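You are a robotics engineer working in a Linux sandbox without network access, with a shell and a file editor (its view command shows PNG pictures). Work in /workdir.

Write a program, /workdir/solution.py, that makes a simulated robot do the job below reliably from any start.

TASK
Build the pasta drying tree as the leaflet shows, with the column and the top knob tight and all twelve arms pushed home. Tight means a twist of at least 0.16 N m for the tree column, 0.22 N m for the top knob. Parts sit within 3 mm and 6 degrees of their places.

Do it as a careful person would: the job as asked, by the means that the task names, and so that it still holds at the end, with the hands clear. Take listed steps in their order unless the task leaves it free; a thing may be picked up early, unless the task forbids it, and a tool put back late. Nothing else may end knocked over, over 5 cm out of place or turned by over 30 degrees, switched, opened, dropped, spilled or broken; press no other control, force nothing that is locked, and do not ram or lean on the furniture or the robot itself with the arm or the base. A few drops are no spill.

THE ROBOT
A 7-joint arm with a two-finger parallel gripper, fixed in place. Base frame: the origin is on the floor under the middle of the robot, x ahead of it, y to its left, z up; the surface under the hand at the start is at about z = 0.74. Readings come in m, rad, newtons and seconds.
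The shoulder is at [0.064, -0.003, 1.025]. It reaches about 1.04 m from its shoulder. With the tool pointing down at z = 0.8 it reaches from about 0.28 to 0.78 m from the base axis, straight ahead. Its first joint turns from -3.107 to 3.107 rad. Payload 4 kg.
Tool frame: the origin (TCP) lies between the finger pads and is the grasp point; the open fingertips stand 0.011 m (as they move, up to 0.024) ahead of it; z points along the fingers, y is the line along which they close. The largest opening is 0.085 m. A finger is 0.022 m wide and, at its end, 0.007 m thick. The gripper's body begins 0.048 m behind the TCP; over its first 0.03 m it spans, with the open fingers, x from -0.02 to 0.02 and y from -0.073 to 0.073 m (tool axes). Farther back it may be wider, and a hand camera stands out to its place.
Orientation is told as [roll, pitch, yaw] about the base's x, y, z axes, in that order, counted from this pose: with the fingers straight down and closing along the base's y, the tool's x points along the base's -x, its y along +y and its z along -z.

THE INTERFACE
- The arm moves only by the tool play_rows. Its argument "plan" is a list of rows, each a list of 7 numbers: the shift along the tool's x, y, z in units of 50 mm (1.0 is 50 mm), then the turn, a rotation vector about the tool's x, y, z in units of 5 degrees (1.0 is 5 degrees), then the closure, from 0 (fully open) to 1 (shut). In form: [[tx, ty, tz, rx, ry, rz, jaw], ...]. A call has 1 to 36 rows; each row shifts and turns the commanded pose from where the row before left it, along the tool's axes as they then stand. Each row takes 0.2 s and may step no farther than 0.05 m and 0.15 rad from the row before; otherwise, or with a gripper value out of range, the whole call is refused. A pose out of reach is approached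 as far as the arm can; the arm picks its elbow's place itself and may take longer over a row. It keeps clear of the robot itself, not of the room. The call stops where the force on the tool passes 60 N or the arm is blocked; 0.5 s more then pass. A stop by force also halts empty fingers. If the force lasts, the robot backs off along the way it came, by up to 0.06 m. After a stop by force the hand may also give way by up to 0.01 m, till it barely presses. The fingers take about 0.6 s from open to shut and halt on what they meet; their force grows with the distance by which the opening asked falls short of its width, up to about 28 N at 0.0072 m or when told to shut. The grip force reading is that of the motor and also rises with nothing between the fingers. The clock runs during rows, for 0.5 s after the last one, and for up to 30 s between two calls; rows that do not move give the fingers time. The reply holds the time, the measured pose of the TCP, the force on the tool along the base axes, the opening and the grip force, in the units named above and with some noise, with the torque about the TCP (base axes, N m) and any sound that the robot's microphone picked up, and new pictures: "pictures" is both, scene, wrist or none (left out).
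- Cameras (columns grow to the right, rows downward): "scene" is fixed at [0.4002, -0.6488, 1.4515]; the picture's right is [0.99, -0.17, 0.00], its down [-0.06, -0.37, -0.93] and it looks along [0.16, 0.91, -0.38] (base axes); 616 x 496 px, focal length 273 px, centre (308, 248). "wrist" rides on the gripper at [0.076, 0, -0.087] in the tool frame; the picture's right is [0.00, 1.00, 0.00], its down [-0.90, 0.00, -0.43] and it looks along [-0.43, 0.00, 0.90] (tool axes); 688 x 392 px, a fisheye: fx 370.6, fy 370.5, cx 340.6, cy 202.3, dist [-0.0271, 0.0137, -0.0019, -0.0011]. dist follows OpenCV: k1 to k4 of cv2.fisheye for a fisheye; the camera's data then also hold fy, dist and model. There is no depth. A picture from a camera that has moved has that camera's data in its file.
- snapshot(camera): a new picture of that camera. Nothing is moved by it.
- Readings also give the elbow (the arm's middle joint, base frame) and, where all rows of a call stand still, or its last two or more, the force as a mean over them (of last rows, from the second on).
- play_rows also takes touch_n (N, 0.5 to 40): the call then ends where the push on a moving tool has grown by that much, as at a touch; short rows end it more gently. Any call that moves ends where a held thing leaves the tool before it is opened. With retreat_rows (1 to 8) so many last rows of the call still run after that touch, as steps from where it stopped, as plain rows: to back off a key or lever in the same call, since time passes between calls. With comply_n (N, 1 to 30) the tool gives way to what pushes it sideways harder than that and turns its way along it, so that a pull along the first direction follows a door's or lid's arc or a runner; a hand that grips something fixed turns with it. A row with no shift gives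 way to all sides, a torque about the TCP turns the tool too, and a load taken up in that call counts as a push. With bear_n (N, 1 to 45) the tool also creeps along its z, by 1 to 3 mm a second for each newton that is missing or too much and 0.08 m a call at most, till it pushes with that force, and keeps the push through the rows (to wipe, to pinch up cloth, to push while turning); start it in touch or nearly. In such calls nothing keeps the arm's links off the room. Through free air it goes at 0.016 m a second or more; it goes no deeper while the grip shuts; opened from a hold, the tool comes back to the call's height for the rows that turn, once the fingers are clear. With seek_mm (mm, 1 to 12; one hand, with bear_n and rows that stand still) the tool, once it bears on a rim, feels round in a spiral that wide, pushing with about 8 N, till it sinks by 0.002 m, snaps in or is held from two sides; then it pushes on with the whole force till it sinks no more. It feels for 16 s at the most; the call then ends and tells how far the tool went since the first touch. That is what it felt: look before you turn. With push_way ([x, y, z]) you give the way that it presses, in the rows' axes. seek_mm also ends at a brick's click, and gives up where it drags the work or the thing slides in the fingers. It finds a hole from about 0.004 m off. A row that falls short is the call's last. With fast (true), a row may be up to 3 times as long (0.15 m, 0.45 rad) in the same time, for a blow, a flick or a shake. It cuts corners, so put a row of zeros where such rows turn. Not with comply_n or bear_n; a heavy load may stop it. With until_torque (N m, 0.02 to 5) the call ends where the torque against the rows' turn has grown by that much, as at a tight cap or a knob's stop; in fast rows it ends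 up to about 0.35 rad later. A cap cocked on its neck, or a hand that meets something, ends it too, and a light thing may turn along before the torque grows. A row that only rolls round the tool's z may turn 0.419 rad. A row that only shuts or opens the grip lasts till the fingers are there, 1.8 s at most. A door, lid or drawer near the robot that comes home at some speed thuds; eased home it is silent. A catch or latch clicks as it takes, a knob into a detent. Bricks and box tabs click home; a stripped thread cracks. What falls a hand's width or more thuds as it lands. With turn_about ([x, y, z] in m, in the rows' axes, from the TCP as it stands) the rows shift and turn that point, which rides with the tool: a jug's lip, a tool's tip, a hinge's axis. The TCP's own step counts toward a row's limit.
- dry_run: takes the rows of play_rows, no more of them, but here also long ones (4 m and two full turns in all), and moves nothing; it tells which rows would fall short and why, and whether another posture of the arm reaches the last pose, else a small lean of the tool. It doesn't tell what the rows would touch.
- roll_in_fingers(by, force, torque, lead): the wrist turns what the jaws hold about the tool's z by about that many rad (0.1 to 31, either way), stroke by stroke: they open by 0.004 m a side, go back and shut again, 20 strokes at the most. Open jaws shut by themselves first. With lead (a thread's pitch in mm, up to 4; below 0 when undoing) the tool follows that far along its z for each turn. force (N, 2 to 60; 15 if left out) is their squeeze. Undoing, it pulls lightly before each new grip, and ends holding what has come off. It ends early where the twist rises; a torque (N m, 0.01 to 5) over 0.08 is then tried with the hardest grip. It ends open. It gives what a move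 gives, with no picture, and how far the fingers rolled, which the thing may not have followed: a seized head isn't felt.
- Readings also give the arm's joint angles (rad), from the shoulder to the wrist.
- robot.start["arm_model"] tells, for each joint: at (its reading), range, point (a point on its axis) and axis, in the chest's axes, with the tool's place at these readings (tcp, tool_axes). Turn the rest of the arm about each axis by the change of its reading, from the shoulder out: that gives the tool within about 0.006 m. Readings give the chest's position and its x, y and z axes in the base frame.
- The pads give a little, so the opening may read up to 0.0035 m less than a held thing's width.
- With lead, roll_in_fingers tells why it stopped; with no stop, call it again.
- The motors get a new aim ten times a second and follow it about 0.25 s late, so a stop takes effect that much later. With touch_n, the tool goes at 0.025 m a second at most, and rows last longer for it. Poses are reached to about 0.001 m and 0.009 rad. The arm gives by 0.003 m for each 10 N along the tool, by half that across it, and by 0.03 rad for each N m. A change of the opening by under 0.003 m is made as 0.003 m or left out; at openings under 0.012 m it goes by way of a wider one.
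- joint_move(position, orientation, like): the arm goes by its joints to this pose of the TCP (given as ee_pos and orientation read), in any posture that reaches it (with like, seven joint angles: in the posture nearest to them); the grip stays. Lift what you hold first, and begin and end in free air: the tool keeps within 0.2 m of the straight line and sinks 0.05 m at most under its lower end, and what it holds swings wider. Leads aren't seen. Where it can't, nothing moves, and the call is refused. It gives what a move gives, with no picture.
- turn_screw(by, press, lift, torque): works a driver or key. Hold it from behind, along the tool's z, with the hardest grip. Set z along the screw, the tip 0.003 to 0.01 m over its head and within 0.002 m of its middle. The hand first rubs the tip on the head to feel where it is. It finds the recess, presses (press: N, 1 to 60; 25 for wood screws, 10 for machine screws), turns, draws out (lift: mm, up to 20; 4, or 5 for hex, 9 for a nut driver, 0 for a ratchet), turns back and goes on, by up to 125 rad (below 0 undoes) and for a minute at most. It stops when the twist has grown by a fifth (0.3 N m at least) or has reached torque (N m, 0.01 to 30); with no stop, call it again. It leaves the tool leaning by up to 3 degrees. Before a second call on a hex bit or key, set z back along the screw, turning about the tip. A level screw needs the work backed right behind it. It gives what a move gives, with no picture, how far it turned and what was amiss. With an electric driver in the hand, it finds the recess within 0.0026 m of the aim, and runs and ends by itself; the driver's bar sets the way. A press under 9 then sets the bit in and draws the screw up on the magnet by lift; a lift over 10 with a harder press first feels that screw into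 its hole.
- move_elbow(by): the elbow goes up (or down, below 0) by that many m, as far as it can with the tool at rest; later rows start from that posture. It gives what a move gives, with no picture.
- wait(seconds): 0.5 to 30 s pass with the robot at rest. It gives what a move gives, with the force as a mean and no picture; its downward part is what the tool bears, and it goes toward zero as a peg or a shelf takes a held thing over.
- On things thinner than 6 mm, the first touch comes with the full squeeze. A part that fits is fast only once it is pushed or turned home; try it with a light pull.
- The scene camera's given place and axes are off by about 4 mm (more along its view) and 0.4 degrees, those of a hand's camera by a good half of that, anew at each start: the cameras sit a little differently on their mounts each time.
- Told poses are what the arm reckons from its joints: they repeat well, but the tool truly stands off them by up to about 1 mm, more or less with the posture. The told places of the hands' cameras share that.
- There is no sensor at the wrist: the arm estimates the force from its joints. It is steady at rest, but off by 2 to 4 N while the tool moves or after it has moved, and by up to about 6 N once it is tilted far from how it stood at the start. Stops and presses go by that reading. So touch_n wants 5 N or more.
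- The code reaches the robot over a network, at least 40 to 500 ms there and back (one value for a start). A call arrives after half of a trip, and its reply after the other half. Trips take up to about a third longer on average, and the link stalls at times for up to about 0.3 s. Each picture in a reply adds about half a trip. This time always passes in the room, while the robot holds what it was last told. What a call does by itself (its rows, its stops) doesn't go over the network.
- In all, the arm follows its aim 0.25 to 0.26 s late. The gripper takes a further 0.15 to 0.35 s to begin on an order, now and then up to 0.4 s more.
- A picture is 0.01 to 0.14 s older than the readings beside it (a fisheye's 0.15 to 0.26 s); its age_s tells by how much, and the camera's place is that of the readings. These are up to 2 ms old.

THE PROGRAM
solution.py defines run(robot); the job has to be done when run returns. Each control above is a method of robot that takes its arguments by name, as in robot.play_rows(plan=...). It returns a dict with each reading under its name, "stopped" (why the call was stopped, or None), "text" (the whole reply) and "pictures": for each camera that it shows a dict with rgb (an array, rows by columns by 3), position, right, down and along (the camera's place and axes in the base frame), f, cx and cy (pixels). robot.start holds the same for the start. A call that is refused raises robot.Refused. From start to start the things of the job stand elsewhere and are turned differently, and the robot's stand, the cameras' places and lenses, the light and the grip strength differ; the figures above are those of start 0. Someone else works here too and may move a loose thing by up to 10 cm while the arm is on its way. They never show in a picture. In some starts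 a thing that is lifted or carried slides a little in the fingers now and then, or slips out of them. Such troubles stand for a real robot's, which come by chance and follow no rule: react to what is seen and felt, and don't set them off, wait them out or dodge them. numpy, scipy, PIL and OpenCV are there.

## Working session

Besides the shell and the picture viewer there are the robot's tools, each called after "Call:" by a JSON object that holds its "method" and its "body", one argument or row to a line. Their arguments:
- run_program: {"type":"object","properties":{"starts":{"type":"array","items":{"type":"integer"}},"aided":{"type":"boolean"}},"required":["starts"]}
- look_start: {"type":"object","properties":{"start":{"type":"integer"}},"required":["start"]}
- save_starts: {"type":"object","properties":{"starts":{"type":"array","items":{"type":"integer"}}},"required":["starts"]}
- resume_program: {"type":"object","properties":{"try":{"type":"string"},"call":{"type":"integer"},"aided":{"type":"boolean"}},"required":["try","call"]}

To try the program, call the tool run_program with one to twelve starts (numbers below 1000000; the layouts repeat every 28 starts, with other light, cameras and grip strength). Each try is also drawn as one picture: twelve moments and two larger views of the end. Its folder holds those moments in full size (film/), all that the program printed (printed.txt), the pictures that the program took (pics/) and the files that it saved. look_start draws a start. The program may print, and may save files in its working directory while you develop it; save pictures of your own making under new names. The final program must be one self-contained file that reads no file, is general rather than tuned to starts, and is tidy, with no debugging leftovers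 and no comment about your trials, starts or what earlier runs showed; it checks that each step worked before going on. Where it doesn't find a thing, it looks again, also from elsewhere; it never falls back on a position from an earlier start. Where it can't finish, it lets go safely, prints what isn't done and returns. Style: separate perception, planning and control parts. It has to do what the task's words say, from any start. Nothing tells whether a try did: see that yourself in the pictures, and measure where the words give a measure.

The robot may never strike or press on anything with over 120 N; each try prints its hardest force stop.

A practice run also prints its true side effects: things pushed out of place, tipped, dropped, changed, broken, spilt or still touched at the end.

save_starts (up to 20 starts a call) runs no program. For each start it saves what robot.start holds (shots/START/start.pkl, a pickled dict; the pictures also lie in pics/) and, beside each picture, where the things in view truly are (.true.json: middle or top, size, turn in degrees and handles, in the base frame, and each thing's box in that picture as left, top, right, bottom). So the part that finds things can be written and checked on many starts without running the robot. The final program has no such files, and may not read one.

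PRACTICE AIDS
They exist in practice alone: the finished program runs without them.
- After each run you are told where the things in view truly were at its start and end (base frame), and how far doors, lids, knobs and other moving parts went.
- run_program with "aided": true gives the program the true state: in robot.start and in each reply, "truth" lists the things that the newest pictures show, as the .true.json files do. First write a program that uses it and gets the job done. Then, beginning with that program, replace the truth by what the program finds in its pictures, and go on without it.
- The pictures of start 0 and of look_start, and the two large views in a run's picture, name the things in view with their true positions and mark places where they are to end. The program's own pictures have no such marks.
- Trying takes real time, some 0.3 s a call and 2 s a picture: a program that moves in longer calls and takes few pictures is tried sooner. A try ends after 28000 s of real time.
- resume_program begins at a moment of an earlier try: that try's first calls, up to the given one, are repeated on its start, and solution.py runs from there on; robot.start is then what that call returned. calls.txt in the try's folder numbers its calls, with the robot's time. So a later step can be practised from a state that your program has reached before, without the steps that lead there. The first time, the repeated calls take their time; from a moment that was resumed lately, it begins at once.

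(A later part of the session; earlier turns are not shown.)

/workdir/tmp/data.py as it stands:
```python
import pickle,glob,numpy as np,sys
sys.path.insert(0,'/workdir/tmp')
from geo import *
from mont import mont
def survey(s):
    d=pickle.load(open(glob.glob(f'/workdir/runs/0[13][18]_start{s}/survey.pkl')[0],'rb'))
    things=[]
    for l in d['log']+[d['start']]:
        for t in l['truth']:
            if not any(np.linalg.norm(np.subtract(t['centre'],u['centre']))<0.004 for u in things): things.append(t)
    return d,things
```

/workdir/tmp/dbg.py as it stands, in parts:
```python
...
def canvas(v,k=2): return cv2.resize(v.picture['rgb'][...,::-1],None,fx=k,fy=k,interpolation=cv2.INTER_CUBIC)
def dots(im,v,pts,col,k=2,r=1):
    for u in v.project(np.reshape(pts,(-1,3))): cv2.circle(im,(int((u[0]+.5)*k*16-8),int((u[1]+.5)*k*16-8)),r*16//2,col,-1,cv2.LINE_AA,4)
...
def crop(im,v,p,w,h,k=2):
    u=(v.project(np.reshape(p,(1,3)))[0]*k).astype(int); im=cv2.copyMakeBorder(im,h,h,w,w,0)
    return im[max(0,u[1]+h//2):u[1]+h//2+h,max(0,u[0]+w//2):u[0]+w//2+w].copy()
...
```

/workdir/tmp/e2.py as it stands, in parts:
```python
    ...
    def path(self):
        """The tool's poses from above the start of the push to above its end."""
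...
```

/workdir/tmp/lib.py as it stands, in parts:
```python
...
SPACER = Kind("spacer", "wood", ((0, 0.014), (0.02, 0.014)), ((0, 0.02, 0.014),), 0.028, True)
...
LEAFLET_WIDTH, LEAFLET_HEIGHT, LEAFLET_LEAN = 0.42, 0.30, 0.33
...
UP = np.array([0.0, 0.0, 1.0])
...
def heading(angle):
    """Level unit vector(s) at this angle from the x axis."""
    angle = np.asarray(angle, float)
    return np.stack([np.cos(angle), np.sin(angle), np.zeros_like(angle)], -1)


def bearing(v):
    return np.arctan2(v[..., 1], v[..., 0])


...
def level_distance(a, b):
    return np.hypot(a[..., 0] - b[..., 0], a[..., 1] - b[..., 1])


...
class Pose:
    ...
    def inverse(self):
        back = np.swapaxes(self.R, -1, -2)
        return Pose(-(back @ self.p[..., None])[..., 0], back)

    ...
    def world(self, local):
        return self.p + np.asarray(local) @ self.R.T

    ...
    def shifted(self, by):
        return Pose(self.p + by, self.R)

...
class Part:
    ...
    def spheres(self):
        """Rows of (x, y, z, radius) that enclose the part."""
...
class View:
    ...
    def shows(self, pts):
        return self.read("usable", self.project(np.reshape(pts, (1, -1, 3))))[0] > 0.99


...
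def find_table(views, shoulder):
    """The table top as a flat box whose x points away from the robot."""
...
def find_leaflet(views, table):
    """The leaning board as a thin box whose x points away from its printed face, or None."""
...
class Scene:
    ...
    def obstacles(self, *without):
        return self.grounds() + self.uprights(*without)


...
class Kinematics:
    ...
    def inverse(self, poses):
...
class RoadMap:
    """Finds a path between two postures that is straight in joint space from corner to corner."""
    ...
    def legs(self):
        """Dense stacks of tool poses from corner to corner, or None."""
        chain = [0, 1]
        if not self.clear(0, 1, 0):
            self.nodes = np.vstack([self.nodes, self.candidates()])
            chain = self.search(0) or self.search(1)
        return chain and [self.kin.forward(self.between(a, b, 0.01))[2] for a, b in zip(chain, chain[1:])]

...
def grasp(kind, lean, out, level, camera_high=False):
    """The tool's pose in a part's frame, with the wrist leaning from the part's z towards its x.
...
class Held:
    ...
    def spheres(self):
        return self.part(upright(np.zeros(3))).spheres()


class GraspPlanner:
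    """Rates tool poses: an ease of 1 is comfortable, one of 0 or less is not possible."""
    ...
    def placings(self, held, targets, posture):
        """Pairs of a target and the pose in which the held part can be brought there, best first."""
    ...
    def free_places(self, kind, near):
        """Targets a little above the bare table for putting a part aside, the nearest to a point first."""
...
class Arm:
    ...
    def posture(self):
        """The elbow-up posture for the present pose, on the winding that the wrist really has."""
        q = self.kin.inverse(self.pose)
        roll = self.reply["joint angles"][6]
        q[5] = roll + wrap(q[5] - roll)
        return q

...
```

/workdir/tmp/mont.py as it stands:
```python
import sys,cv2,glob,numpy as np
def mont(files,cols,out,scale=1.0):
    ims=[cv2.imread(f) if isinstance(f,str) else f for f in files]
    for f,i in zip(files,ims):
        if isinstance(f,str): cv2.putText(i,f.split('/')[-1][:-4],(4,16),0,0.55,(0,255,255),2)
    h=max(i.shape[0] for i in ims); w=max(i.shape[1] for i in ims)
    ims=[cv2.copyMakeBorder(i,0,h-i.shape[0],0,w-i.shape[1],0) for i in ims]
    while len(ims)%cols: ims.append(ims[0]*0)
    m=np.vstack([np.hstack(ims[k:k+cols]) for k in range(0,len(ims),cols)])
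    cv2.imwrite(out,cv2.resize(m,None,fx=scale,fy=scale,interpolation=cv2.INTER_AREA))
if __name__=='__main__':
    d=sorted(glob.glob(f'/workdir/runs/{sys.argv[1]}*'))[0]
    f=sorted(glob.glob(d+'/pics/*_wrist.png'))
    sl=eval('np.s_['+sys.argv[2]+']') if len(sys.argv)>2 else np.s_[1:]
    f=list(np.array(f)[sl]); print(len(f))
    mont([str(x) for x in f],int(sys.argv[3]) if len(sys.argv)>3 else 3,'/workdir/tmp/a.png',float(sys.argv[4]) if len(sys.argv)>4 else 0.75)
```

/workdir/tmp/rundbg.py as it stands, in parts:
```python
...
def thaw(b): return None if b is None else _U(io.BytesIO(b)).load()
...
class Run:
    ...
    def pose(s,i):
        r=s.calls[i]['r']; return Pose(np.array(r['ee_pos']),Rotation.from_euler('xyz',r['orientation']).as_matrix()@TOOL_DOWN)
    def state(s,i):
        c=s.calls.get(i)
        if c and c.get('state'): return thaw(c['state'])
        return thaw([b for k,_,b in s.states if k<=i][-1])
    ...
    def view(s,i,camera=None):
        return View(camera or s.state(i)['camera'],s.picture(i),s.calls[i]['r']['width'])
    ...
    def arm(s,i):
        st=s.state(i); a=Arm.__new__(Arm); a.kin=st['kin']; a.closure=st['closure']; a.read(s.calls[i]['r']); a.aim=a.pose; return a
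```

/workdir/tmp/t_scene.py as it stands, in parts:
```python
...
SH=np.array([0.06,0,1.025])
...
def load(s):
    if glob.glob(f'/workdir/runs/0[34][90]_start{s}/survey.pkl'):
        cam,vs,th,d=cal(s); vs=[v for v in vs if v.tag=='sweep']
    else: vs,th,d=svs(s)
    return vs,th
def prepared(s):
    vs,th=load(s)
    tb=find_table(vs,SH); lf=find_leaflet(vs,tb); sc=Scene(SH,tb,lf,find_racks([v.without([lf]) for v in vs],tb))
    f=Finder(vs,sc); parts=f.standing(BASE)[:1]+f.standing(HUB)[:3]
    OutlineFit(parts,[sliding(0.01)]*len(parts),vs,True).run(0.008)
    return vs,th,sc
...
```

```bash
cd /workdir && cat tmp/rundbg.py exp/trace.py exp/x_corner.py tmp/t_shove.py; ls runs | tail -8; ls runs/046_start10; grep -v "sighted" runs/046_start10/trace.txt | tail -50
```

```text
import sys; sys.path.insert(0,'/workdir/tmp')
import pickle, io, glob
import lib
from lib import *
from dbg import canvas, dots, draw, crop, mont
np.set_printoptions(precision=4,suppress=True,linewidth=200)
class _U(pickle.Unpickler):
    def persistent_load(s,pid): return getattr(lib,pid[1])
def thaw(b): return None if b is None else _U(io.BytesIO(b)).load()
def stream(f):
    out=[]
    try:
        with open(f,'rb') as h:
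            while True: out.append(pickle.load(h))
    except (EOFError,FileNotFoundError): pass
    return out
class Run:
    def __init__(s,name):
        s.dir=sorted(glob.glob(f'/workdir/runs/{name}*'))[0]
        s.calls={c['i']:c for c in stream(s.dir+'/calls.pkl')}
        s.states=stream(s.dir+'/states.pkl')
        s.pics=[i for i,c in s.calls.items() if c['pic']]
        s.files=dict(zip(s.pics,sorted(glob.glob(s.dir+'/pics/*_wrist.png'),key=lambda f:int(f.split('/')[-1].split('_')[0]))[1:]))
    def pose(s,i):
        r=s.calls[i]['r']; return Pose(np.array(r['ee_pos']),Rotation.from_euler('xyz',r['orientation']).as_matrix()@TOOL_DOWN)
    def state(s,i):
        c=s.calls.get(i)
        if c and c.get('state'): return thaw(c['state'])
        return thaw([b for k,_,b in s.states if k<=i][-1])
    def picture(s,i):
        p=dict(s.calls[i]['pic']); p['rgb']=cv2.imread(s.files[i])[...,::-1].copy(); return p
    def view(s,i,camera=None):
        return View(camera or s.state(i)['camera'],s.picture(i),s.calls[i]['r']['width'])
    def truth(s,i,name=''):
        return [t for t in s.calls[i]['r'].get('truth',[]) if name in t['name']]
    def arm(s,i):
        st=s.state(i); a=Arm.__new__(Arm); a.kin=st['kin']; a.closure=st['closure']; a.read(s.calls[i]['r']); a.aim=a.pose; return a


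import os, pickle, io, sys, time as _time
np.set_printoptions(precision=4, suppress=True, linewidth=250)
_S = dict(robot=None, calls=0, time=0, truth=None, job=None, cpu=0.0, last=None)
class _P(pickle.Pickler):
    def persistent_id(s, o):
        if isinstance(o, type) and globals().get(o.__name__) is o and o.__module__ == Pose.__module__: return ('c', o.__name__)
        if isinstance(o, Kind) and globals().get(o.name.upper()) is o: return ('c', o.name.upper())
def _state():
    j = _S['job']
    if j is None: return None
    b = io.BytesIO(); e = j.eyes
    _P(b).dump(dict(scene=e.scene, camera=e.camera, kin=e.kin, bearings=e.bearings, held=e.arm.held, aim=e.arm.aim, closure=e.arm.closure, left=len(j.left), sweeps=e.sweeps))
    return b.getvalue()
def trace(*a):
    def f(v):
        if isinstance(v, (float, np.floating)): return f"{v:.2f}"
        if isinstance(v, np.ndarray): return str(np.round(v, 4 if np.abs(v).max() < 1.3 and a[0] in ('refit', 'tree', 'rolled') else 1))
        return str(v)[:600]
    with open('trace.txt', 'a') as o: o.write(f"[{_S['calls']} {_S['time']:.0f}s c{_S['cpu']:.0f}] " + ' '.join(map(f, a)) + '\n')
    if a[0] in ('STEP', 'TROUBLE'):
        with open('states.pkl', 'ab') as o: pickle.dump((_S['calls'], str(a[1]), _state()), o)
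class _Spy:
    def __init__(s, r): s.r = r; s.start = r.start; s.Refused = r.Refused
    def __getattr__(s, n):
        def call(**k):
            before = _state() if k.get('pictures') else None
            if _S['last'] is not None: _S['cpu'] += _time.process_time() - _S['last']
            r = getattr(s.r, n)(**k); _S['calls'] += 1; _S['time'] = r['time']
            if r.get('truth'): _S.setdefault('recent', []).append(r['truth'])
            odd = [l.split(';')[0] for l in r['text'].split('\n') if l.split(':')[0] not in ('time','ee_pos','orientation','force','ft_torque','width','grip_force','joint angles','elbow','chest position','chest axes','truth','mean force','joints allow a turn about the tool\'s z of') and not l.startswith('picture') and l.strip() and not (n == 'roll_in_fingers' and l.split(':')[0] in ('fingers rolled', 'strokes')) and not (n == 'move_elbow' and l.startswith('out of reach')) and 'torque grew' not in l and 'changed by as much' not in l]
            if odd: trace('   !', n, ' | '.join(odd))
            with open('calls.pkl', 'ab') as o:
                pickle.dump(dict(n=n, i=_S['calls'], k={a: b for a, b in k.items() if a != 'plan'}, rows=len(k.get('plan', ())), r={a: b for a, b in r.items() if a != 'pictures'}, state=before, pic={a: b for a, b in r['pictures']['wrist'].items() if a != 'rgb'} if r.get('pictures') else None), o)
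            _S['last'] = _time.process_time()
            return r
        return call
_init = Job.__init__
def _new(self, robot):
    st = None
    if '_RESUME' in globals():
        import base64, zlib
        class _U(pickle.Unpickler):
            def persistent_load(s, pid): return globals()[pid[1]]
        st = _U(io.BytesIO(zlib.decompress(base64.b64decode(_RESUME)))).load()
        Kinematics.__init__ = lambda k, start: k.__dict__.update(st['kin'].__dict__)
    _init(self, robot); _S['job'] = self
    if st:
        self.scene.__dict__.update(st['scene'].__dict__)
        self.eyes.camera, self.eyes.bearings, self.eyes.sweeps = st['camera'], st['bearings'], st['sweeps']
        self.arm.held, self.arm.aim, self.arm.closure = st['held'], st['aim'], st['closure']
        self.left = self.left[-st['left']:][:_STEPS]; _S['calls'] = _CALL
Job.__init__ = _new
_run = run
def run(robot):
    _run(_Spy(robot))


def _truth(self, label, point, name, r=0.2):
    t = self.arm.robot.r.snapshot(camera='scene').get('truth', []) + [x for b in _S.get('recent', [])[-9:] for x in b]; _S['calls'] += 1
    trace("TRUTH", label, sorted({(tuple(x['centre']), x['yaw'], x.get('tilt')) for x in t if name in x['name'] and level_distance(np.array(x['centre']), point) < r}))

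def _corner(self, off, veer):
    h, arm, pl, sc = self.hands, self.arm, self.planner, self.scene
    L = sc.leaflet; n = unit(at_height(L.pose.R[:, 0], 0)); side = L.pose.R[:, 1]
    foot = at_height(L.pose.world((0, 0, -LEAFLET_HEIGHT / 2)), TABLE_Z + ARM.radius + SET_DOWN_GAP)
    spot = foot - 0.065 * n + off * side
    places = [Target(holding(0.08 * UP, spot, axes_along(s * side)), 0.06 * UP) for s in (1, -1)]
    h.fetch(ARM, places)
    fp = pl.free_places; pl.free_places = lambda kind, near: places
    h.put_aside(); del pl.free_places
    part = sc.loose[-1]
    part = self.eyes.refit(part, self.eyes.look_across(part))
    sp = ShovePlanner(pl, part); gap = (foot - part.middle) @ n - 0.009
    sp.pushes = lambda: [Push(part.middle - 0.006 * n, n, gap * n)]; sp.passable = lambda p: True
    push, (above, start, touch, end) = sp.plan()
    arm.grip(0); h.go(above)
    for pose in (start, touch, end): arm.push(pose, step=0.002, touch_n=7)
    arm.move(arm.pose.shifted(-0.004 * n)); arm.move(arm.aim.shifted(0.05 * UP))
    self.eyes.take_stock(self.eyes.sweep())
    _truth(self, 'cornered', foot, 'drying', 0.25)
    worth = ShovePlanner.worth
    if veer: ShovePlanner.worth = lambda s, p: worth(s, p) + 1.0 * (np.linalg.norm(p.aside) > 0.001)
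    for _ in range(4):
        c = [a for a in sc.of_kind(ARM) if pl.cornered(a)]
        trace('cornered', [a.middle.round(3) for a in c])
        if not c: break
        h.shove(min(c, key=lambda a: level_distance(a.middle, foot)))
        _truth(self, 'after', foot, 'drying', 0.35)
    ShovePlanner.worth = worth
    def dist(a): return abs((a.middle - foot) @ n) + 0.1 * level_distance(a.middle, foot)
    a = min(sc.of_kind(ARM), key=dist)
    for p in sc.of_kind(ARM):
        if p is not a: sc.misses += [p.middle] * 6
    h.fetch(ARM, pl.free_places(ARM, sc.base.middle)); self.eyes.look(); self.eyes.check_held()
    sc.misses.clear()

def _lay(self, kind):
    h, arm, pl, sc = self.hands, self.arm, self.planner, self.scene
    spots = pl.free_places(kind, sc.of_kind(kind)[0].middle)[:4]
    places = [Target(lying(kind, at_height(t.pose.p, TABLE_Z + 0.002), y).pose, 0.06 * UP) for t in spots for y in np.arange(8) * np.pi / 4]
    pl.PLACE_ROLLS = (0,)
    h.fetch(kind, places)
    frame = h.bring(places); del pl.PLACE_ROLLS
    arm.move(frame @ arm.held.grasp, step=0.005)
    h.let_go(kind)
    self.eyes.take_stock(self.eyes.sweep())
    _truth(self, 'laid', frame.p, kind.name)
    strays = [p for p in sc.of_kind(kind) if not p.standing]
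    if strays:
        for p in sc.of_kind(kind):
            if p is not strays[0]: sc.misses += [p.middle] * 6
        h.fetch(kind, [Target(upright(sc.on_axis(stack_height(1))), 0.12 * UP, kind is HUB)])
        self.eyes.look(); self.eyes.check_held()
        h.put_aside()
        sc.misses.clear()
        _truth(self, 'stood', arm.pose.p, kind.name)

def _steps(self):
    yield "survey", self.eyes.survey
    yield "corner", functools.partial(_corner, self, 0.03, False)
    yield "corner veer", functools.partial(_corner, self, 0.0, True)
    for kind in (SPACER, HUB):
        yield "lay " + kind.name, functools.partial(_lay, self, kind)
Job.steps = _steps
Job.ATTEMPTS = 2
Job.work = lambda self: [self.persist(*s) for s in self.left]
import sys,time; sys.path.insert(0,'/workdir/tmp')
from dbg import *
from rundbg import Run
lib.trace=lambda *a:None
def show(pl,a):
    t0=time.time(); print('part',a.middle,np.degrees(bearing(a.pose.axis)).round(),'cornered',pl.cornered(a))
    for k in range(3):
        if not pl.cornered(a): print('  free', pl.any_pick(a) and pl.any_pick(a).score); return
        sp=ShovePlanner(pl,a)
        try: push,p=sp.plan()
        except Lost as e: print('  ',e); return
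        print('  nudge',sp.nudge,'start',p[1].p,'shift',push.shift,'aside',push.aside,'axis',p[1].axis.round(2),'x',p[1].R[:,0].round(2),'%.1fs'%(time.time()-t0))
        a.pose=push.outcome(a).pose
sc,kin=scene(5); pl=GraspPlanner(kin,sc); sc.loose=sc.of_kind(ARM)
a=min(sc.loose,key=lambda a:np.linalg.norm(a.middle-(0.539,-0.211,0.753)))
a.pose=holding(ARM.length/2*UP,at_height(a.middle,0.752),axes_along(at_height(a.pose.axis,0))); show(pl,a)
r=Run('042_start4'); st=r.state(643); sc=st['scene']; pl=GraspPlanner(st['kin'],sc); sc.leaflet.pose=sc.leaflet.pose@upright((0.002,0,0))
a=Part(ARM,holding(ARM.length/2*UP,(0.796,-0.198,0.746),axes_along(heading(np.radians(-94))))); sc.loose=[a]; show(pl,a)
for s in range(0,14,2):
    sc,kin=scene(s); pl=GraspPlanner(kin,sc); L=sc.leaflet
    foot=at_height(L.pose.world((0,0,-LEAFLET_HEIGHT/2)),0.746); n=unit(at_height(L.pose.R[:,0],0))
    for off in (0,0.12):
        a=Part(ARM,holding(0.08*UP,foot-0.009*n+off*L.pose.R[:,1],axes_along(L.pose.R[:,1]))); sc.loose=[a]; print(s,'range',kin.range_of(a.middle).round(2),end=' '); show(pl,a)
043_start3
043_start5
044_start31
044_start33
045_start6
045_start8
046_start10
046_start8
calls.pkl
calls.txt
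film
film.png
pics
printed.txt
solution.py
states.pkl
trace.txt
[206 474s c107] TRUTH cornered [((0.522, -0.19, 0.762), 3.0, 7), ((0.532, -0.362, 0.762), 3.0, 7), ((0.544, -0.414, 0.746), -177.0, 0), ((0.681, -0.244, 0.746), -92.0, 75), ((0.704, -0.123, 0.746), 82.0, 105)]
[206 474s c107] cornered [array([ 0.68 , -0.244,  0.749]), array([ 0.703, -0.124,  0.751])]
[211 500s c123] refit arm 0.97 [ 0.8  0.7 -2.9] [ 0.681  -0.2431  0.746 ]
[211 500s c123] shove [ 681.  -243.1  746. ] [ 663.8 -336.6  768. ] [-48.1  76.1   0. ] [-50.8   1.9   0. ] [-1.   0.  -0.2  0.   1.   0.   0.2 -0.  -1. ]
[216 521s c127] shoved [ 1.1 -0.6 -0.1] [ 2.8  0.9 -0.9]
[241 560s c128] stock c0.93 h1.00 h0.99 h0.99 s0.93 s0.93 s0.84 k1.00 a1.00 a0.99 a0.99 a0.97 a0.93 a0.86 a0.69 a0.67 a0.66 a0.66 a0.64 a0.55
[242 560s c128] TRUTH after [((0.522, -0.19, 0.762), 3.0, 7), ((0.544, -0.414, 0.746), -177.0, 0), ((0.68, -0.229, 0.746), -93.0, 75), ((0.704, -0.123, 0.746), 82.0, 105)]
[242 560s c128] cornered [array([ 0.681, -0.228,  0.75 ]), array([ 0.699, -0.125,  0.749])]
[248 592s c147] refit arm 0.99 [-0.3  0.  -3.5] [ 0.6804 -0.2276  0.746 ]
[248 592s c147] shove [ 680.4 -227.6  746. ] [ 680.6 -129.2  766.9] [-36.5 -47.6   0. ] [-33.8   1.8   0. ] [ 0.1  1.   0.   1.  -0.1  0.2  0.2 -0.  -1. ]
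[254 612s c152] shoved [ 0.3 -0.1  0.9] [ 1.7 -0.1  0.1]
[280 654s c152] stock c0.88 h1.00 h1.00 h0.98 s0.96 s0.90 s0.82 k1.00 a1.00 a1.00 a0.99 a0.99 a0.98 a0.95 a0.94 a0.70 a0.67 a0.67 a0.60 a0.55
[281 654s c152] TRUTH after [((0.522, -0.19, 0.762), 3.0, 7), ((0.544, -0.414, 0.746), -177.0, 0), ((0.676, -0.255, 0.746), -90.0, 75), ((0.704, -0.123, 0.746), 82.0, 105)]
[281 654s c152] cornered [array([ 0.704, -0.122,  0.749]), array([ 0.676, -0.255,  0.746])]
[286 686s c173] refit arm 0.99 [-0.1455  0.2304  0.    ] [ 0.6762 -0.2543  0.746 ]
[286 686s c173] shove [ 676.2 -254.3  746. ] [ 661.9 -348.3  768. ] [-50.4  74.6   0. ] [-50.8   0.3   0. ] [-1.   0.  -0.2  0.   1.   0.   0.2 -0.  -1. ]
[291 706s c176] shoved [ 1.2 -0.5  0.1] [ 1.5  0.1 -1.2]
[316 743s c177] stock c0.96 h1.00 h1.00 h0.97 s0.99 s0.94 s0.91 k1.00 a0.99 a0.98 a0.98 a0.97 a0.95 a0.81 a0.70 a0.68 a0.68 a0.67 a0.67 a0.42
[317 743s c177] TRUTH after [((0.522, -0.19, 0.762), 3.0, 7), ((0.544, -0.414, 0.746), -177.0, 0), ((0.676, -0.244, 0.746), -91.0, 75), ((0.704, -0.123, 0.746), 82.0, 105)]
[317 743s c177] cornered [array([ 0.678, -0.243,  0.746])]
[323 771s c191] refit arm 1.00 [-1.3  0.6  0. ] [ 0.6763 -0.2427  0.746 ]
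[323 771s c191] shove [ 676.3 -242.7  746. ] [ 661.3 -336.5  768. ] [-49.8  75.    0. ] [-50.8   0.7   0. ] [-1.   0.  -0.2  0.   1.   0.   0.2 -0.  -1. ]
[328 792s c195] shoved [ 0.2 -0.4 -0.8] [ 1.1 -0.4 -0.2]
[353 830s c195] stock c0.95 h1.00 h1.00 h0.99 s0.93 s0.92 s0.89 k1.00 a1.00 a0.98 a0.97 a0.93 a0.92 a0.90 a0.80 a0.71 a0.70 a0.68 a0.61 a0.60
[354 830s c195] TRUTH after [((0.522, -0.19, 0.762), 3.0, 7), ((0.544, -0.414, 0.746), -177.0, 0), ((0.676, -0.229, 0.746), -92.0, 75), ((0.704, -0.123, 0.746), 82.0, 105)]
[354 830s c195] pick arm 1.55 lean 1.37 [21.7  0.  84.9]
[364 863s c212] refit arm 1.00 [-1.0661  0.3284  0.    ] [0.6473 0.3435 0.746 ]
[364 863s c212]    anew 1.55 26.00 lean 1.37 [21.7  0.  84.9]
[369 871s c212] TROUBLE the fingers closed to 0 mm and not on the arm
[387 897s c212] stock c0.90 h1.00 h1.00 h1.00 s0.95 s0.91 s0.82 k1.00 a0.98 a0.56 a1.00 a0.99 a0.98 a0.97 a0.95 a0.74 a0.68 a0.66 a0.66 a0.66
[387 897s c212] pick arm 1.54 lean 1.37 [21.7  0.  84.9]
[391 916s c223] refit arm 1.00 [-1.7  0.1  0. ] [0.6516 0.2891 0.746 ]
[391 916s c223]    anew 1.55 26.00 lean 1.37 [21.7  0.  84.9]
[407 948s c224] refit arm 1.00 [ 3.2 -2.3  0. ] [ 0.6264 -0.2377  0.746 ]
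[407 948s c224] TROUBLE the arm lies where it can neither be picked up nor pushed away
[407 948s c224] STEP lay spacer
[407 948s c224] pick spacer 1.10 lean 0.80 [10.7  0.  28.5]
[409 955s c224] refit spacer 0.91 [-0.176   0.0591  0.    ] [0.6765 0.068  0.75  ]
[409 955s c224]    anew 1.13 50.00 lean 0.80 [10.7  0.  28.5]
[438 1011s c225] stock c0.88 h1.00 h1.00 h0.98 s0.97 s0.92[ 0.409 -0.092  0.754][0.02 1.   0.02] s0.81 k1.00 a0.99 a0.96 a1.00 a0.99 a0.99 a0.97 a0.95 a0.70 a0.62 a0.61 a0.60 a0.56
[439 1011s c225] TRUTH laid [((0.273, -0.096, 0.75), -149.0, 0), ((0.409, -0.093, 0.754), 0.0, 90)]
[439 1011s c225] pick spacer 1.32 lean 0.95 [16.2  0.  26.8]
[443 1033s c241] refit spacer 0.97 [-0.4906 -0.7361 -0.5111] [ 0.409  -0.0927  0.7534]
[443 1033s c241]    anew 1.32 50.00 lean 0.95 [16.2  0.  26.8]
[448 1041s c241] held spacer 0.89 1.00 foot [-0.2  0.  -0.2] tip -0.21 27.50
[448 1041s c241] TROUBLE the spacer cannot be brought to its place as it is held
[448 1041s c241] TROUBLE the spacer cannot be brought to its place as it is held
[448 1041s c241] STEP lay hub
[448 1041s c241] TROUBLE the spacer cannot be brought to its place as it is held
[448 1041s c241] TROUBLE the spacer cannot be brought to its place as it is held
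```

```bash
cd /workdir && cat > tmp/t_aside.py <<'E'
import sys,time; sys.path.insert(0,'/workdir/tmp')
from rundbg import *
lib.trace=lambda *a:None
r=Run('046_start10'); st=r.state(448); sc=st['scene']; kin=st['kin']; pl=GraspPlanner(kin,sc); arm=r.arm(448)
held=thaw(r.states[-1][2])['held']; arm.held=held
print(held.grasp.p,held.grasp.R); print(arm.pose.p,arm.pose.R,arm.posture())
fp=pl.free_places(SPACER,arm.pose.p); print(len(fp)); 
for t in fp: print(t.pose.p)
opts=pl.placings(held,fp,arm.posture()); print(len(opts))
for t,f in opts[:8]:
    g=(f@held.grasp).shifted(t.way_out); q=kin.inverse(g)
    t0=time.time(); legs=RoadMap(kin,arm.posture(),q,arm.spheres(),sc.obstacles()).legs()
    print(f.p,q,None if legs is None else len(legs),time.time()-t0)
E
python3 tmp/t_aside.py; cat runs/046_start10/printed.txt | tail; tail -8 runs/046_start10/calls.txt
```

```text
[0.0158 0.     0.027 ] [[ 0.5848  0.     -0.8112]
 [-0.     -1.     -0.    ]
 [-0.8112  0.     -0.5848]]
[ 0.4122 -0.0758  0.8294] [[ 0.1191 -0.98   -0.1593]
 [-0.8144 -0.0046 -0.5803]
 [ 0.5679  0.1988 -0.7987]] [ 0.2531  0.6784  1.9629  0.6796  0.9799 -2.2801]
28
[ 0.3787 -0.0936  0.745 ]
[ 0.3489 -0.1238  0.745 ]
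[ 0.3791 -0.1536  0.745 ]
[ 0.4089 -0.1233  0.745 ]
[ 0.4084 -0.0633  0.745 ]
[ 0.4101 -0.2733  0.745 ]
[ 0.502  -0.5126  0.745 ]
[ 0.532  -0.5124  0.745 ]
[ 0.5017 -0.4826  0.745 ]
[ 0.4094 -0.1833  0.745 ]
[ 0.3194 -0.184   0.745 ]
[0.6753 0.3288 0.745 ]
[ 0.3794 -0.1836  0.745 ]
[0.2863 0.2057 0.745 ]
[ 0.3801 -0.2736  0.745 ]
[ 0.3525 -0.5738  0.745 ]
[ 0.3506 -0.3338  0.745 ]
[ 0.352  -0.5138  0.745 ]
[ 0.292  -0.5143  0.745 ]
[ 0.6784 -0.0612  0.745 ]
[0.6453 0.3286 0.745 ]
[0.3158 0.2659 0.745 ]
[0.6451 0.3586 0.745 ]
[0.2836 0.5357 0.745 ]
[ 0.5015 -0.4526  0.745 ]
[0.6458 0.2686 0.745 ]
[0.4046 0.4167 0.745 ]
[0.4339 0.5069 0.745 ]
0
Trouble while corner veer: the fingers closed to 0 mm and not on the arm.
Trouble while corner veer: the arm lies where it can neither be picked up nor pushed away.
Trouble while lay spacer: the spacer cannot be brought to its place as it is held.
Trouble while lay spacer: the spacer cannot be brought to its place as it is held.
Trouble while lay hub: the spacer cannot be brought to its place as it is held.
Trouble while lay hub: the spacer cannot be brought to its place as it is held.
Not done: survey; corner; corner veer; lay spacer; lay hub.
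443 1033.4 s play_rows
444 1035.0 s play_rows
445 1037.0 s play_rows
446 1038.7 s play_rows
447 1040.4 s play_rows
448 1041.2 s play_rows
449 1045.1 s play_rows
450 1045.9 s play_rows
```

```bash
cd /workdir && grep -v "sighted" runs/046_start10/trace.txt | head -42 | cut -c1-330; echo; grep -v sighted runs/046_start8/trace.txt | grep -E "shove|TRUTH|TROUBLE|cornered" | cut -c1-330; cat runs/046_start10/film/*.txt 2>/dev/null | head
```

```text
[0 0s c0] STEP survey
[20 33s c1] stock c0.95 h1.00 h1.00 h0.98 s0.95 s0.93 s0.84 k1.00 a1.00 a0.99 a0.99 a0.99 a0.98 a0.97 a0.94 a0.67 a0.66 a0.66 a0.64 a0.57
[31 71s c17] stock c0.93 h1.00 h1.00 h0.97 s0.95 s0.90 s0.90 k1.00 a1.00 a0.99 a0.99 a0.98 a0.98 a0.97 a0.94 a0.69 a0.66 a0.64 a0.63 a0.57
[31 71s c17] STEP corner
[31 71s c17] pick arm 1.53 lean 1.37 [21.7  0.  84.9]
[35 93s c31] refit arm 1.00 [-1.0005  0.4347  0.    ] [ 0.4563 -0.07    0.746 ]
[35 93s c31]    anew 1.55 26.00 lean 1.37 [21.7  0.  84.9]
[52 124s c32] refit arm 1.00 [-2.7  0.5  0. ] [ 0.6242 -0.2051  0.746 ]
[77 176s c33] stock c0.92 h1.00 h1.00 h1.00 s0.93 s0.91 s0.83 k0.98 a1.00 a0.99 a0.99 a0.99 a0.98 a0.96 a0.80 a0.74 a0.70 a0.67 a0.66 a0.65
[78 176s c33] TRUTH cornered [((0.522, -0.19, 0.762), 3.0, 6), ((0.544, -0.414, 0.746), -177.0, 0), ((0.681, -0.214, 0.746), 83.0, 45)]
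[78 176s c33] cornered [array([ 0.682, -0.213,  0.746])]
[83 202s c49] refit arm 1.00 [-1.0016  0.2622  0.    ] [ 0.6813 -0.2129  0.746 ]
[83 202s c49] shove [ 681.3 -212.9  746. ] [ 654.8 -314.   766. ] [ 19.5 158.8   0. ] [0. 0. 0.] [ 0.5  0.4  0.7  0.6 -0.8  0.   0.6  0.4 -0.7]
[90 231s c56] shoved [ 0.  -0.5  1.7] [ 2.8 -0.7 -0.1]
[118 274s c57] stock c0.89 h1.00 h1.00 h0.98 s0.97 s0.92 s0.82 k1.00 a1.00 a0.99 a0.98 a0.94 a0.92 a0.90 a0.86 a0.72 a0.66 a0.63 a0.62 a0.54
[119 274s c57] TRUTH after [((0.522, -0.19, 0.762), 3.0, 6), ((0.544, -0.414, 0.746), -177.0, 0), ((0.692, -0.172, 0.746), 83.0, 75)]
[119 274s c57] cornered [array([ 0.692, -0.171,  0.746])]
[125 305s c76] refit arm 1.00 [-0.0622  0.1261  0.    ] [ 0.6924 -0.1713  0.746 ]
[125 305s c76] shove [ 692.4 -171.3  746. ] [ 665.6 -272.2  766. ] [ 15.  119.1   0. ] [0. 0. 0.] [ 0.6  0.4  0.7  0.6 -0.8  0.   0.6  0.4 -0.7]
[131 328s c83] shoved [ -8.6 -68.2  -1.1] [ 4.2 -1.5  1. ]
[158 367s c84] stock c0.97 h1.00 h1.00 h0.97 s0.95 s0.94 s0.93 k1.00 a0.99 a0.99 a0.99 a0.99 a0.97 a0.95 a0.73 a0.69 a0.67 a0.66 a0.64 a0.42
[159 367s c84] TRUTH after [((0.522, -0.19, 0.762), 3.0, 6), ((0.544, -0.414, 0.746), -177.0, 0), ((0.704, -0.123, 0.746), 82.0, 105)]
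[159 367s c84] cornered []
[159 367s c84] pick arm 1.44 lean 1.27 [22.2  0.  87.2]
[163 396s c105] refit arm 1.00 [-0.5251  0.1072  0.    ] [0.3096 0.0649 0.746 ]
[163 396s c105]    anew 1.45 26.00 lean 1.27 [22.2  0.  87.2]
[168 403s c105] held arm 0.95 0.98 foot [-0.4 -0.7 -0.5] tip -0.26 12.00
[168 403s c105] STEP corner veer
[179 425s c106] refit arm 1.00 [-1.2921 -0.2404  0.    ] [ 0.6219 -0.2356  0.746 ]
[205 474s c107] stock c0.95 h1.00 h1.00 h0.99 s0.95 s0.94 s0.93 k1.00 a0.99 a0.99 a0.99 a0.95 a0.95 a0.92 a0.80 a0.67 a0.64 a0.64 a0.64 a0.63
[206 474s c107] TRUTH cornered [((0.522, -0.19, 0.762), 3.0, 7), ((0.532, -0.362, 0.762), 3.0, 7), ((0.544, -0.414, 0.746), -177.0, 0), ((0.681, -0.244, 0.746), -92.0, 75), ((0.704, -0.123, 0.746), 82.0, 105)]
[206 474s c107] cornered [array([ 0.68 , -0.244,  0.749]), array([ 0.703, -0.124,  0.751])]
[211 500s c123] refit arm 0.97 [ 0.8  0.7 -2.9] [ 0.681  -0.2431  0.746 ]
[211 500s c123] shove [ 681.  -243.1  746. ] [ 663.8 -336.6  768. ] [-48.1  76.1   0. ] [-50.8   1.9   0. ] [-1.   0.  -0.2  0.   1.   0.   0.2 -0.  -1. ]
[216 521s c127] shoved [ 1.1 -0.6 -0.1] [ 2.8  0.9 -0.9]
[241 560s c128] stock c0.93 h1.00 h0.99 h0.99 s0.93 s0.93 s0.84 k1.00 a1.00 a0.99 a0.99 a0.97 a0.93 a0.86 a0.69 a0.67 a0.66 a0.66 a0.64 a0.55
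[242 560s c128] TRUTH after [((0.522, -0.19, 0.762), 3.0, 7), ((0.544, -0.414, 0.746), -177.0, 0), ((0.68, -0.229, 0.746), -93.0, 75), ((0.704, -0.123, 0.746), 82.0, 105)]
[242 560s c128] cornered [array([ 0.681, -0.228,  0.75 ]), array([ 0.699, -0.125,  0.749])]
[248 592s c147] refit arm 0.99 [-0.3  0.  -3.5] [ 0.6804 -0.2276  0.746 ]
[248 592s c147] shove [ 680.4 -227.6  746. ] [ 680.6 -129.2  766.9] [-36.5 -47.6   0. ] [-33.8   1.8   0. ] [ 0.1  1.   0.   1.  -0.1  0.2  0.2 -0.  -1. ]
[254 612s c152] shoved [ 0.3 -0.1  0.9] [ 1.7 -0.1  0.1]
[280 654s c152] stock c0.88 h1.00 h1.00 h0.98 s0.96 s0.90 s0.82 k1.00 a1.00 a1.00 a0.99 a0.99 a0.98 a0.95 a0.94 a0.70 a0.67 a0.67 a0.60 a0.55

[79 188s c39] TRUTH cornered [((0.503, -0.419, 0.762), -4.0, 6), ((0.506, -0.376, 0.762), -4.0, 9), ((0.675, -0.39, 0.746), 99.0, 45)]
[79 188s c39] cornered [array([ 0.674, -0.391,  0.749])]
[85 224s c60] shove [ 674.9 -390.6  746. ] [ 675.6 -489.9  765.9] [-23.8 158.2   0. ] [-0.  0.  0.] [ 0.1 -1.  -0.  -0.9 -0.1 -0.5  0.5  0.1 -0.9]
[91 249s c66] shoved [ 1.3 -0.1 -0.3] [ 1.1  0.2 -1.3]
[117 292s c67] TRUTH after [((0.503, -0.419, 0.762), -4.0, 6), ((0.506, -0.376, 0.762), -4.0, 9), ((0.65, -0.23, 0.746), 99.0, 45)]
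[117 292s c67] cornered []
[163 401s c90] TRUTH cornered [((0.503, -0.419, 0.762), -4.0, 6), ((0.506, -0.376, 0.762), -4.0, 9), ((0.682, -0.421, 0.746), 99.0, 15)]
[163 401s c90] cornered [array([ 0.68 , -0.422,  0.75 ])]
[168 430s c107] shove [ 682.3 -421.7  746. ] [ 683.2 -521.   765.9] [-61.4  65.8   0. ] [-50.2  -7.6   0. ] [ 0.1 -1.  -0.  -0.9 -0.1 -0.5  0.5  0.1 -0.9]
[173 451s c113] shoved [ 0.6 -0.5  0.9] [ 1.5 -0.8 -0.8]
[199 492s c114] TRUTH after [((0.503, -0.419, 0.762), -4.0, 6), ((0.506, -0.376, 0.762), -4.0, 9), ((0.677, -0.404, 0.746), 98.0, 15)]
[199 492s c114] cornered [array([ 0.679, -0.404,  0.746])]
[205 522s c130] shove [ 677.8 -404.   746. ] [ 679.3 -498.6  767.9] [-60.1  67.    0. ] [-50.4  -6.6   0. ] [-0.9 -0.1 -0.5 -0.1  1.   0.   0.5  0.1 -0.9]
[210 545s c135] shoved [ 0.8 -0.6  1.5] [ 0.8  1.3 -1.3]
[236 585s c135] TRUTH after [((0.503, -0.419, 0.762), -4.0, 6), ((0.506, -0.376, 0.762), -4.0, 9), ((0.672, -0.383, 0.746), 96.0, 15)]
[236 585s c135] cornered [array([ 0.671, -0.384,  0.75 ])]
[242 621s c156] shove [ 672.5 -384.4  746. ] [ 649.5 -292.3  768. ] [-43.1 -79.    0. ] [-50.6  -5.1   0. ] [-1.  -0.1 -0.2 -0.1  1.   0.   0.2  0.  -1. ]
[247 643s c161] shoved [ 1.1  0.7 -0.8] [ 2.2 -0.3 -0.8]
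[273 687s c161] TRUTH after [((0.503, -0.419, 0.762), -4.0, 6), ((0.506, -0.376, 0.762), -4.0, 10), ((0.672, -0.401, 0.746), 97.0, 15)]
[273 687s c161] cornered [array([ 0.672, -0.403,  0.749])]
[278 722s c181] shove [ 672.8 -401.9  746. ] [ 673.8 -496.5  767.9] [-59.8  67.3   0. ] [-50.4  -6.4   0. ] [-0.9 -0.1 -0.5 -0.1  1.   0.   0.5  0.1 -0.9]
[283 745s c186] shoved [ 1.3 -0.   1.3] [ 1.7 -0.1  0.8]
[309 783s c187] TRUTH after [((0.503, -0.419, 0.762), -4.0, 6), ((0.506, -0.376, 0.762), -4.0, 10), ((0.669, -0.385, 0.746), 96.0, 15)]
[354 877s c203] TRUTH laid [((0.71, -0.065, 0.754), 1.0, 90)]
[370 920s c216] TRUTH stood [((0.502, 0.535, 0.816), 109.0, 0), ((0.503, 0.534, 0.75), 106.0, 0), ((0.503, 0.534, 0.752), 107.0, 1), ((0.503, 0.535, 0.787), 109.0, 0), ((0.504, 0.534, 0.75), 107.0, 1)]
[405 983s c217] TRUTH laid [((0.351, 0.538, 0.768), 45.0, 90)]
[425 1045s c235] TRUTH stood [((0.284, -0.662, 0.754), -150.0, 0), ((0.284, -0.662, 0.756), -150.0, 0), ((0.284, -0.661, 0.754), -151.0, 0), ((0.284, -0.661, 0.788), -150.0, 1), ((0.286, -0.662, 0.816), -150.0, 0), ((0.287, -0.661, 0.816), -150.0, 0)]
```

```bash
cd /workdir && cat > tmp/t_leaf.py <<'E'
import sys,time,json,glob; sys.path.insert(0,'/workdir/tmp')
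from rundbg import *
from dbg import scene
r=Run('046_start10'); st=r.state(448); sc=st['scene']
L=sc.leaflet; print(L.pose.world((0,0,-LEAFLET_HEIGHT/2)),np.degrees(bearing(L.pose.R[:,0])))
seen=set()
for i,c in r.calls.items():
    for t in c['r'].get('truth',[]):
        if 'leaf' in t['name'] or 'instr' in t['name'] or 'sheet' in t['name']:
            k=str({a:b for a,b in t.items() if a!='box'})
            if k not in seen: seen.add(k); print(i,k)
print({t['name'] for c in r.calls.values() for t in c['r'].get('truth',[])})
img=[]
for i in (82,83,124,125,158,210,211):
    if i in r.pics: print(i)
print([i for i in r.pics if 78<i<135])
E
python3 tmp/t_leaf.py; cat tmp/dbg.py
```

```text
[ 0.6877 -0.2434  0.7394] -7.044660048967043
210 {'name': 'pasta tree leaflet', 'centre': [0.789, -0.258, 0.873], 'size': [0.42, 0.193, 0.265], 'yaw': -98.0, 'tilt': 0, 'foot_top_z': [0.74, 1.005]}
{'top knob', 'marble base', 'tree spacer', 'right dowel cradle', 'drying arm', 'arm hub', 'tree column', 'pasta tree leaflet'}
83
125
158
211
[81, 83, 95, 98, 100, 102, 104, 106, 109, 111, 113, 115, 118, 122, 125]
import sys; sys.path.insert(0,'/workdir/tmp')
import data, geo
from mont import mont
from lib import *
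import lib
np.set_printoptions(precision=4,suppress=True,linewidth=200)
def canvas(v,k=2): return cv2.resize(v.picture['rgb'][...,::-1],None,fx=k,fy=k,interpolation=cv2.INTER_CUBIC)
def dots(im,v,pts,col,k=2,r=1):
    for u in v.project(np.reshape(pts,(-1,3))): cv2.circle(im,(int((u[0]+.5)*k*16-8),int((u[1]+.5)*k*16-8)),r*16//2,col,-1,cv2.LINE_AA,4)
def draw(im,v,part,k=2,edges=True):
    e=find_edges(part,v,0)
    if e is None: return
    dots(im,v,e.points,(0,0,255),k,2)
    if edges: dots(im,v,(e.points+(e.offset*e.pixel_size)[:,None]*e.outward)[e.strength>.5],(0,255,0),k,2)
def crop(im,v,p,w,h,k=2):
    u=(v.project(np.reshape(p,(1,3)))[0]*k).astype(int); im=cv2.copyMakeBorder(im,h,h,w,w,0)
    return im[max(0,u[1]+h//2):u[1]+h//2+h,max(0,u[0]+w//2):u[0]+w//2+w].copy()
def svs(s):
    d,th=data.survey(s); cam=HandCamera(); cam.learn_tint([l['pic'] for l in d['log']])
    return [View(cam,l['pic'],0.085) for l in d['log']],th,d
import pickle
KINDS={k.name:k for k in (BASE,COLUMN,HUB,SPACER,KNOB,ARM)}
def scene(s):
    sc,parts=pickle.load(open(f'/workdir/tmp/scene{s}.pkl','rb'))
    for p in parts: p.kind=KINDS[p.kind.name]
    sc.base=[p for p in parts if p.kind is BASE][0]
    sc.loose=[p for p in parts if p.kind is not BASE and (p.kind is not SPACER or p.support>0.6)]
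    return sc,Kinematics(data.survey(s)[0]['start'])
def tree(sc):
    ax=sc.base.pose.p
    sc.mounted=[Part(COLUMN,upright(at_height(ax,TABLE_Z+BASE_HEIGHT)))]
    for l in range(3):
        sc.mounted+=[Part(HUB,upright(at_height(ax,hub_foot(l)))),Part(SPACER,upright(at_height(ax,hub_foot(l)+HUB.length)))]
    sc.mounted+=[Part(KNOB,upright(at_height(ax,hub_foot(3))))]
    sc.loose=sc.of_kind(ARM)
import glob
def cal(s):
    d=pickle.load(open(sorted(glob.glob(f'/workdir/runs/0[34][90]_start{s}/survey.pkl'))[-1],'rb'))
    cam=HandCamera(); cam.learn_tint([l['pic'] for l in d['log'] if l['tag']=='sweep'])
    things=[]
    for l in d['log']+[d['start']]:
        for t in l['truth']:
            if not any(np.linalg.norm(np.subtract(t['centre'],u['centre']))<0.004 for u in things): things.append(t)
    vs=[View(cam,l['pic'],l['opening']) for l in d['log']]
    for v,l in zip(vs,d['log']): v.tag=l['tag']
    return cam,vs,things,d
```

```bash
cd /workdir && cat tmp/t_scene.py tmp/data.py; ls shots | head -40
```

```text
import sys,time,types; sys.path.insert(0,'/workdir/tmp')
from dbg import *
import pickle
SH=np.array([0.06,0,1.025])
def pic(views,sc,parts,th=()):
    area=Box(sc.table.pose,sc.table.half+0.02); top=TopView(views,area,0.002)
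    for v in views:
        for i,n in enumerate('rgb'): v.maps[n]=v.rgb[...,i].copy()
    im=np.dstack([top.layer(n,0.75,0.15) for n in 'bgr']).astype(np.uint8).copy()
    def px(p): return tuple(np.round((area.pose.local(p)[:2]+area.half[:2])/0.002).astype(int))
    def box(b,col,c):
        q=[px(b.pose.world(np.array(k)*b.half)) for k in c]; cv2.polylines(im,[np.array(q)],True,col,1)
    flat=[(1,1,0),(1,-1,0),(-1,-1,0),(-1,1,0)]
    box(sc.table,(0,0,255),flat)
    for r in sc.racks: box(r,(0,0,255),flat)
    if sc.leaflet: box(sc.leaflet,(0,0,255),[(0,1,1),(0,1,-1),(0,-1,-1),(0,-1,1)])
    for p in parts:
        if p.kind is ARM: cv2.line(im,px(p.pose.p),px(p.reversed().p),(200,0,200),1)
        else: cv2.circle(im,px(p.pose.p),int(p.kind.radius/0.002)+3,dict(base=(0,0,0),hub=(0,255,255),spacer=(255,0,0),knob=(0,255,0),column=(0,0,255))[p.kind.name],2)
    return np.ascontiguousarray(im[::-1])
def load(s):
    if glob.glob(f'/workdir/runs/0[34][90]_start{s}/survey.pkl'):
        cam,vs,th,d=cal(s); vs=[v for v in vs if v.tag=='sweep']
    else: vs,th,d=svs(s)
    return vs,th
def prepared(s):
    vs,th=load(s)
    tb=find_table(vs,SH); lf=find_leaflet(vs,tb); sc=Scene(SH,tb,lf,find_racks([v.without([lf]) for v in vs],tb))
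    f=Finder(vs,sc); parts=f.standing(BASE)[:1]+f.standing(HUB)[:3]
    OutlineFit(parts,[sliding(0.01)]*len(parts),vs,True).run(0.008)
    return vs,th,sc
if __name__=='__main__':
  ims=[]
  for s in eval(sys.argv[1]):
    t0=time.time(); vs,th,sc=prepared(s)
    t1=time.time(); f=Finder(vs,sc); parts=[]; txt=''
    for k in (BASE,COLUMN,HUB,SPACER,KNOB,ARM):
        ps=f.arms() if k is ARM else f.standing(k); parts+=ps
        txt+=f" {k.name[0]}{len(ps)}:"+','.join(f'{p.support*100:.0f}' for p in (ps if k is not ARM else ps[9:]))
    err=[]
    for t in th:
        c=[p for p in parts if p.kind.name==t['name'].split()[-1]]
        e=min([p.middle-t['centre'] for p in c],key=np.linalg.norm,default=np.ones(3))
        if np.linalg.norm(e)>0.008: txt+=f"\n     MISS {t['name']} {t['centre']} {np.round(e*1e3)}"
        else: err.append(e)
    print(s,f"{t1-t0:.0f}s {time.time()-t1:.0f}s",'racks',len(sc.racks),len(th),np.round(np.std(err,0)*1e3,1),txt)
    ims.append(pic(vs,sc,parts))
    pickle.dump((sc,parts),open(f'/workdir/tmp/scene{s}.pkl','wb'))
  mont(ims,7,'/workdir/tmp/a.png',0.75 if len(ims)>5 else 1)
import pickle,glob,numpy as np,sys
sys.path.insert(0,'/workdir/tmp')
from geo import *
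from mont import mont
def survey(s):
    d=pickle.load(open(glob.glob(f'/workdir/runs/0[13][18]_start{s}/survey.pkl')[0],'rb'))
    things=[]
    for l in d['log']+[d['start']]:
        for t in l['truth']:
            if not any(np.linalg.norm(np.subtract(t['centre'],u['centre']))<0.004 for u in things): things.append(t)
    return d,things
0
1
10
11
12
13
2
3
4
5
6
7
8
9
```

```bash
cd /workdir && cat > tmp/t_leaf.py <<'E'
import sys,time,json,glob; sys.path.insert(0,'/workdir/tmp')
from t_scene import *
lib.trace=lambda *a:None
for s in range(14):
    vs,th=load(s)
    t=[t for t in th if 'leaflet' in t['name']]
    for f in glob.glob(f'/workdir/shots/{s}/**/*.true.json',recursive=True):
        j=json.load(open(f)); j=j if isinstance(j,list) else j.get('things',j)
        t+=[x for x in j if 'leaflet' in x['name']]
    tb=find_table(vs,SH); lf=find_leaflet(vs,tb)
    if not t: print(s,'no truth'); continue
    t=t[0]; n=heading(np.radians(t['yaw']+90)); edge=np.array(t['centre'])-t['size'][1]/2*n
    foot=lf.pose.world((0,0,-LEAFLET_HEIGHT/2)); d=foot-edge
    vs,th,sc=prepared(s); lf2=find_leaflet(vs,tb); d2=lf2.pose.world((0,0,-LEAFLET_HEIGHT/2))-edge
    print(s,t['size'],'normal %.1f side %.1f yaw %.1f'%(d@n*1e3,d@np.cross(UP,n)*1e3,np.degrees(bearing(lf.pose.R[:,0]))-t['yaw']-90),' calibrated: %.1f %.1f %.1f'%(d2@n*1e3,d2@np.cross(UP,n)*1e3,np.degrees(bearing(lf2.pose.R[:,0]))-t['yaw']-90), 'range %.2f'%level_distance(edge,SH))
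E
python3 tmp/t_leaf.py
```

```text
0 no truth
1 no truth
2 no truth
3 no truth
4 no truth
5 no truth
6 no truth
7 no truth
8 no truth
9 no truth
10 no truth
11 no truth
12 no truth
13 no truth
```

```bash
cd /workdir && ls shots/3 shots/3/pics; python3 - <<'E'
import json,glob,pickle
f=glob.glob('/workdir/shots/3/**/*.true.json',recursive=True); print(f)
for g in f:
    j=json.load(open(g)); print(type(j), [x['name'] for x in (j if isinstance(j,list) else j['things'])])
import sys; sys.path.insert(0,'/workdir/tmp')
from rundbg import *
for d in sorted(glob.glob('/workdir/runs/04*')):
    r=Run(d.split('/')[-1]); s=set()
    for i,c in r.calls.items():
        for t in c['r'].get('truth',[]):
            if 'leaflet' in t['name']: s.add((tuple(t['centre']),t['yaw'],tuple(t['size'])))
    try: L=thaw(r.states[-1][2])['scene'].leaflet
    except Exception as e: print(d,e); continue
    for c,y,sz in s:
        n=heading(np.radians(y+90)); edge=np.array(c)-sz[1]/2*n; dd=L.pose.world((0,0,-LEAFLET_HEIGHT/2))-edge
        print(d,c,y,sz,'normal %.1f side %.1f yaw %.1f'%(dd@n*1e3,dd@np.cross(UP,n)*1e3,np.degrees(bearing(L.pose.R[:,0]))-y-90))
E
```

```text
shots/3:
pics
start.pkl

shots/3/pics:
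000_scene.json
000_scene.png
000_scene.true.json
000_wrist.json
000_wrist.png
000_wrist.true.json
['/workdir/shots/3/pics/000_wrist.true.json', '/workdir/shots/3/pics/000_scene.true.json']
<class 'dict'> ['marble base', 'arm hub', 'tree spacer', 'drying arm', 'drying arm', 'drying arm', 'drying arm', 'arm hub', 'tree spacer', 'drying arm', 'drying arm', 'drying arm', 'drying arm', 'arm hub', 'tree spacer', 'drying arm']
<class 'dict'> ['marble base', 'arm hub', 'tree spacer', 'drying arm', 'drying arm', 'drying arm', 'drying arm', 'arm hub', 'tree spacer', 'drying arm', 'drying arm', 'drying arm', 'drying arm', 'arm hub', 'tree spacer', 'drying arm']
/workdir/runs/040_start0 list index out of range
/workdir/runs/046_start10 (0.789, -0.258, 0.873) -98.0 (0.42, 0.193, 0.265) normal -5.8 side 0.4 yaw 1.0
```

```bash
cd /workdir && cat > tmp/t_leaf.py <<'E'
import sys; sys.path.insert(0,'/workdir/tmp')
from rundbg import *
lib.trace=lambda *a:None
r=Run('046_start10'); st=r.state(83); sc=st['scene']; L=sc.leaflet
n=heading(np.radians(-8)); edge=np.array((0.789,-0.258,0.74))-0.0965*n; side=np.cross(UP,n)
ims=[]
cam=st['camera']
for i in [i for i in r.pics if i<32]+[81,83,125,211]:
    v=r.view(i,cam)
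    if not v.shows(edge)[0]: continue
    im=canvas(v,3)
    dots(im,v,edge+np.outer(np.linspace(-0.21,0.21,30),side),(0,0,255),3,3)
    dots(im,v,L.pose.world(np.c_[np.zeros(30),np.linspace(-.21,.21,30),np.full(30,-LEAFLET_HEIGHT/2)]),(255,0,0),3,3)
    ims.append(crop(im,v,edge,640,420,3)); print(i)
mont(ims[:6],3,'/workdir/tmp/a.png',0.8)
vs=[r.view(i,cam) for i in r.pics if i<32]
l2=find_leaflet(vs,sc.table); d=l2.pose.world((0,0,-LEAFLET_HEIGHT/2))-edge; print(d@n,d@side,np.degrees(bearing(l2.pose.R[:,0])))
E
python3 tmp/t_leaf.py
```

```text
14
16
18
20
81
83
125
211
-0.009778750522415499 -0.00019001123032109802 -7.044660048967043
```

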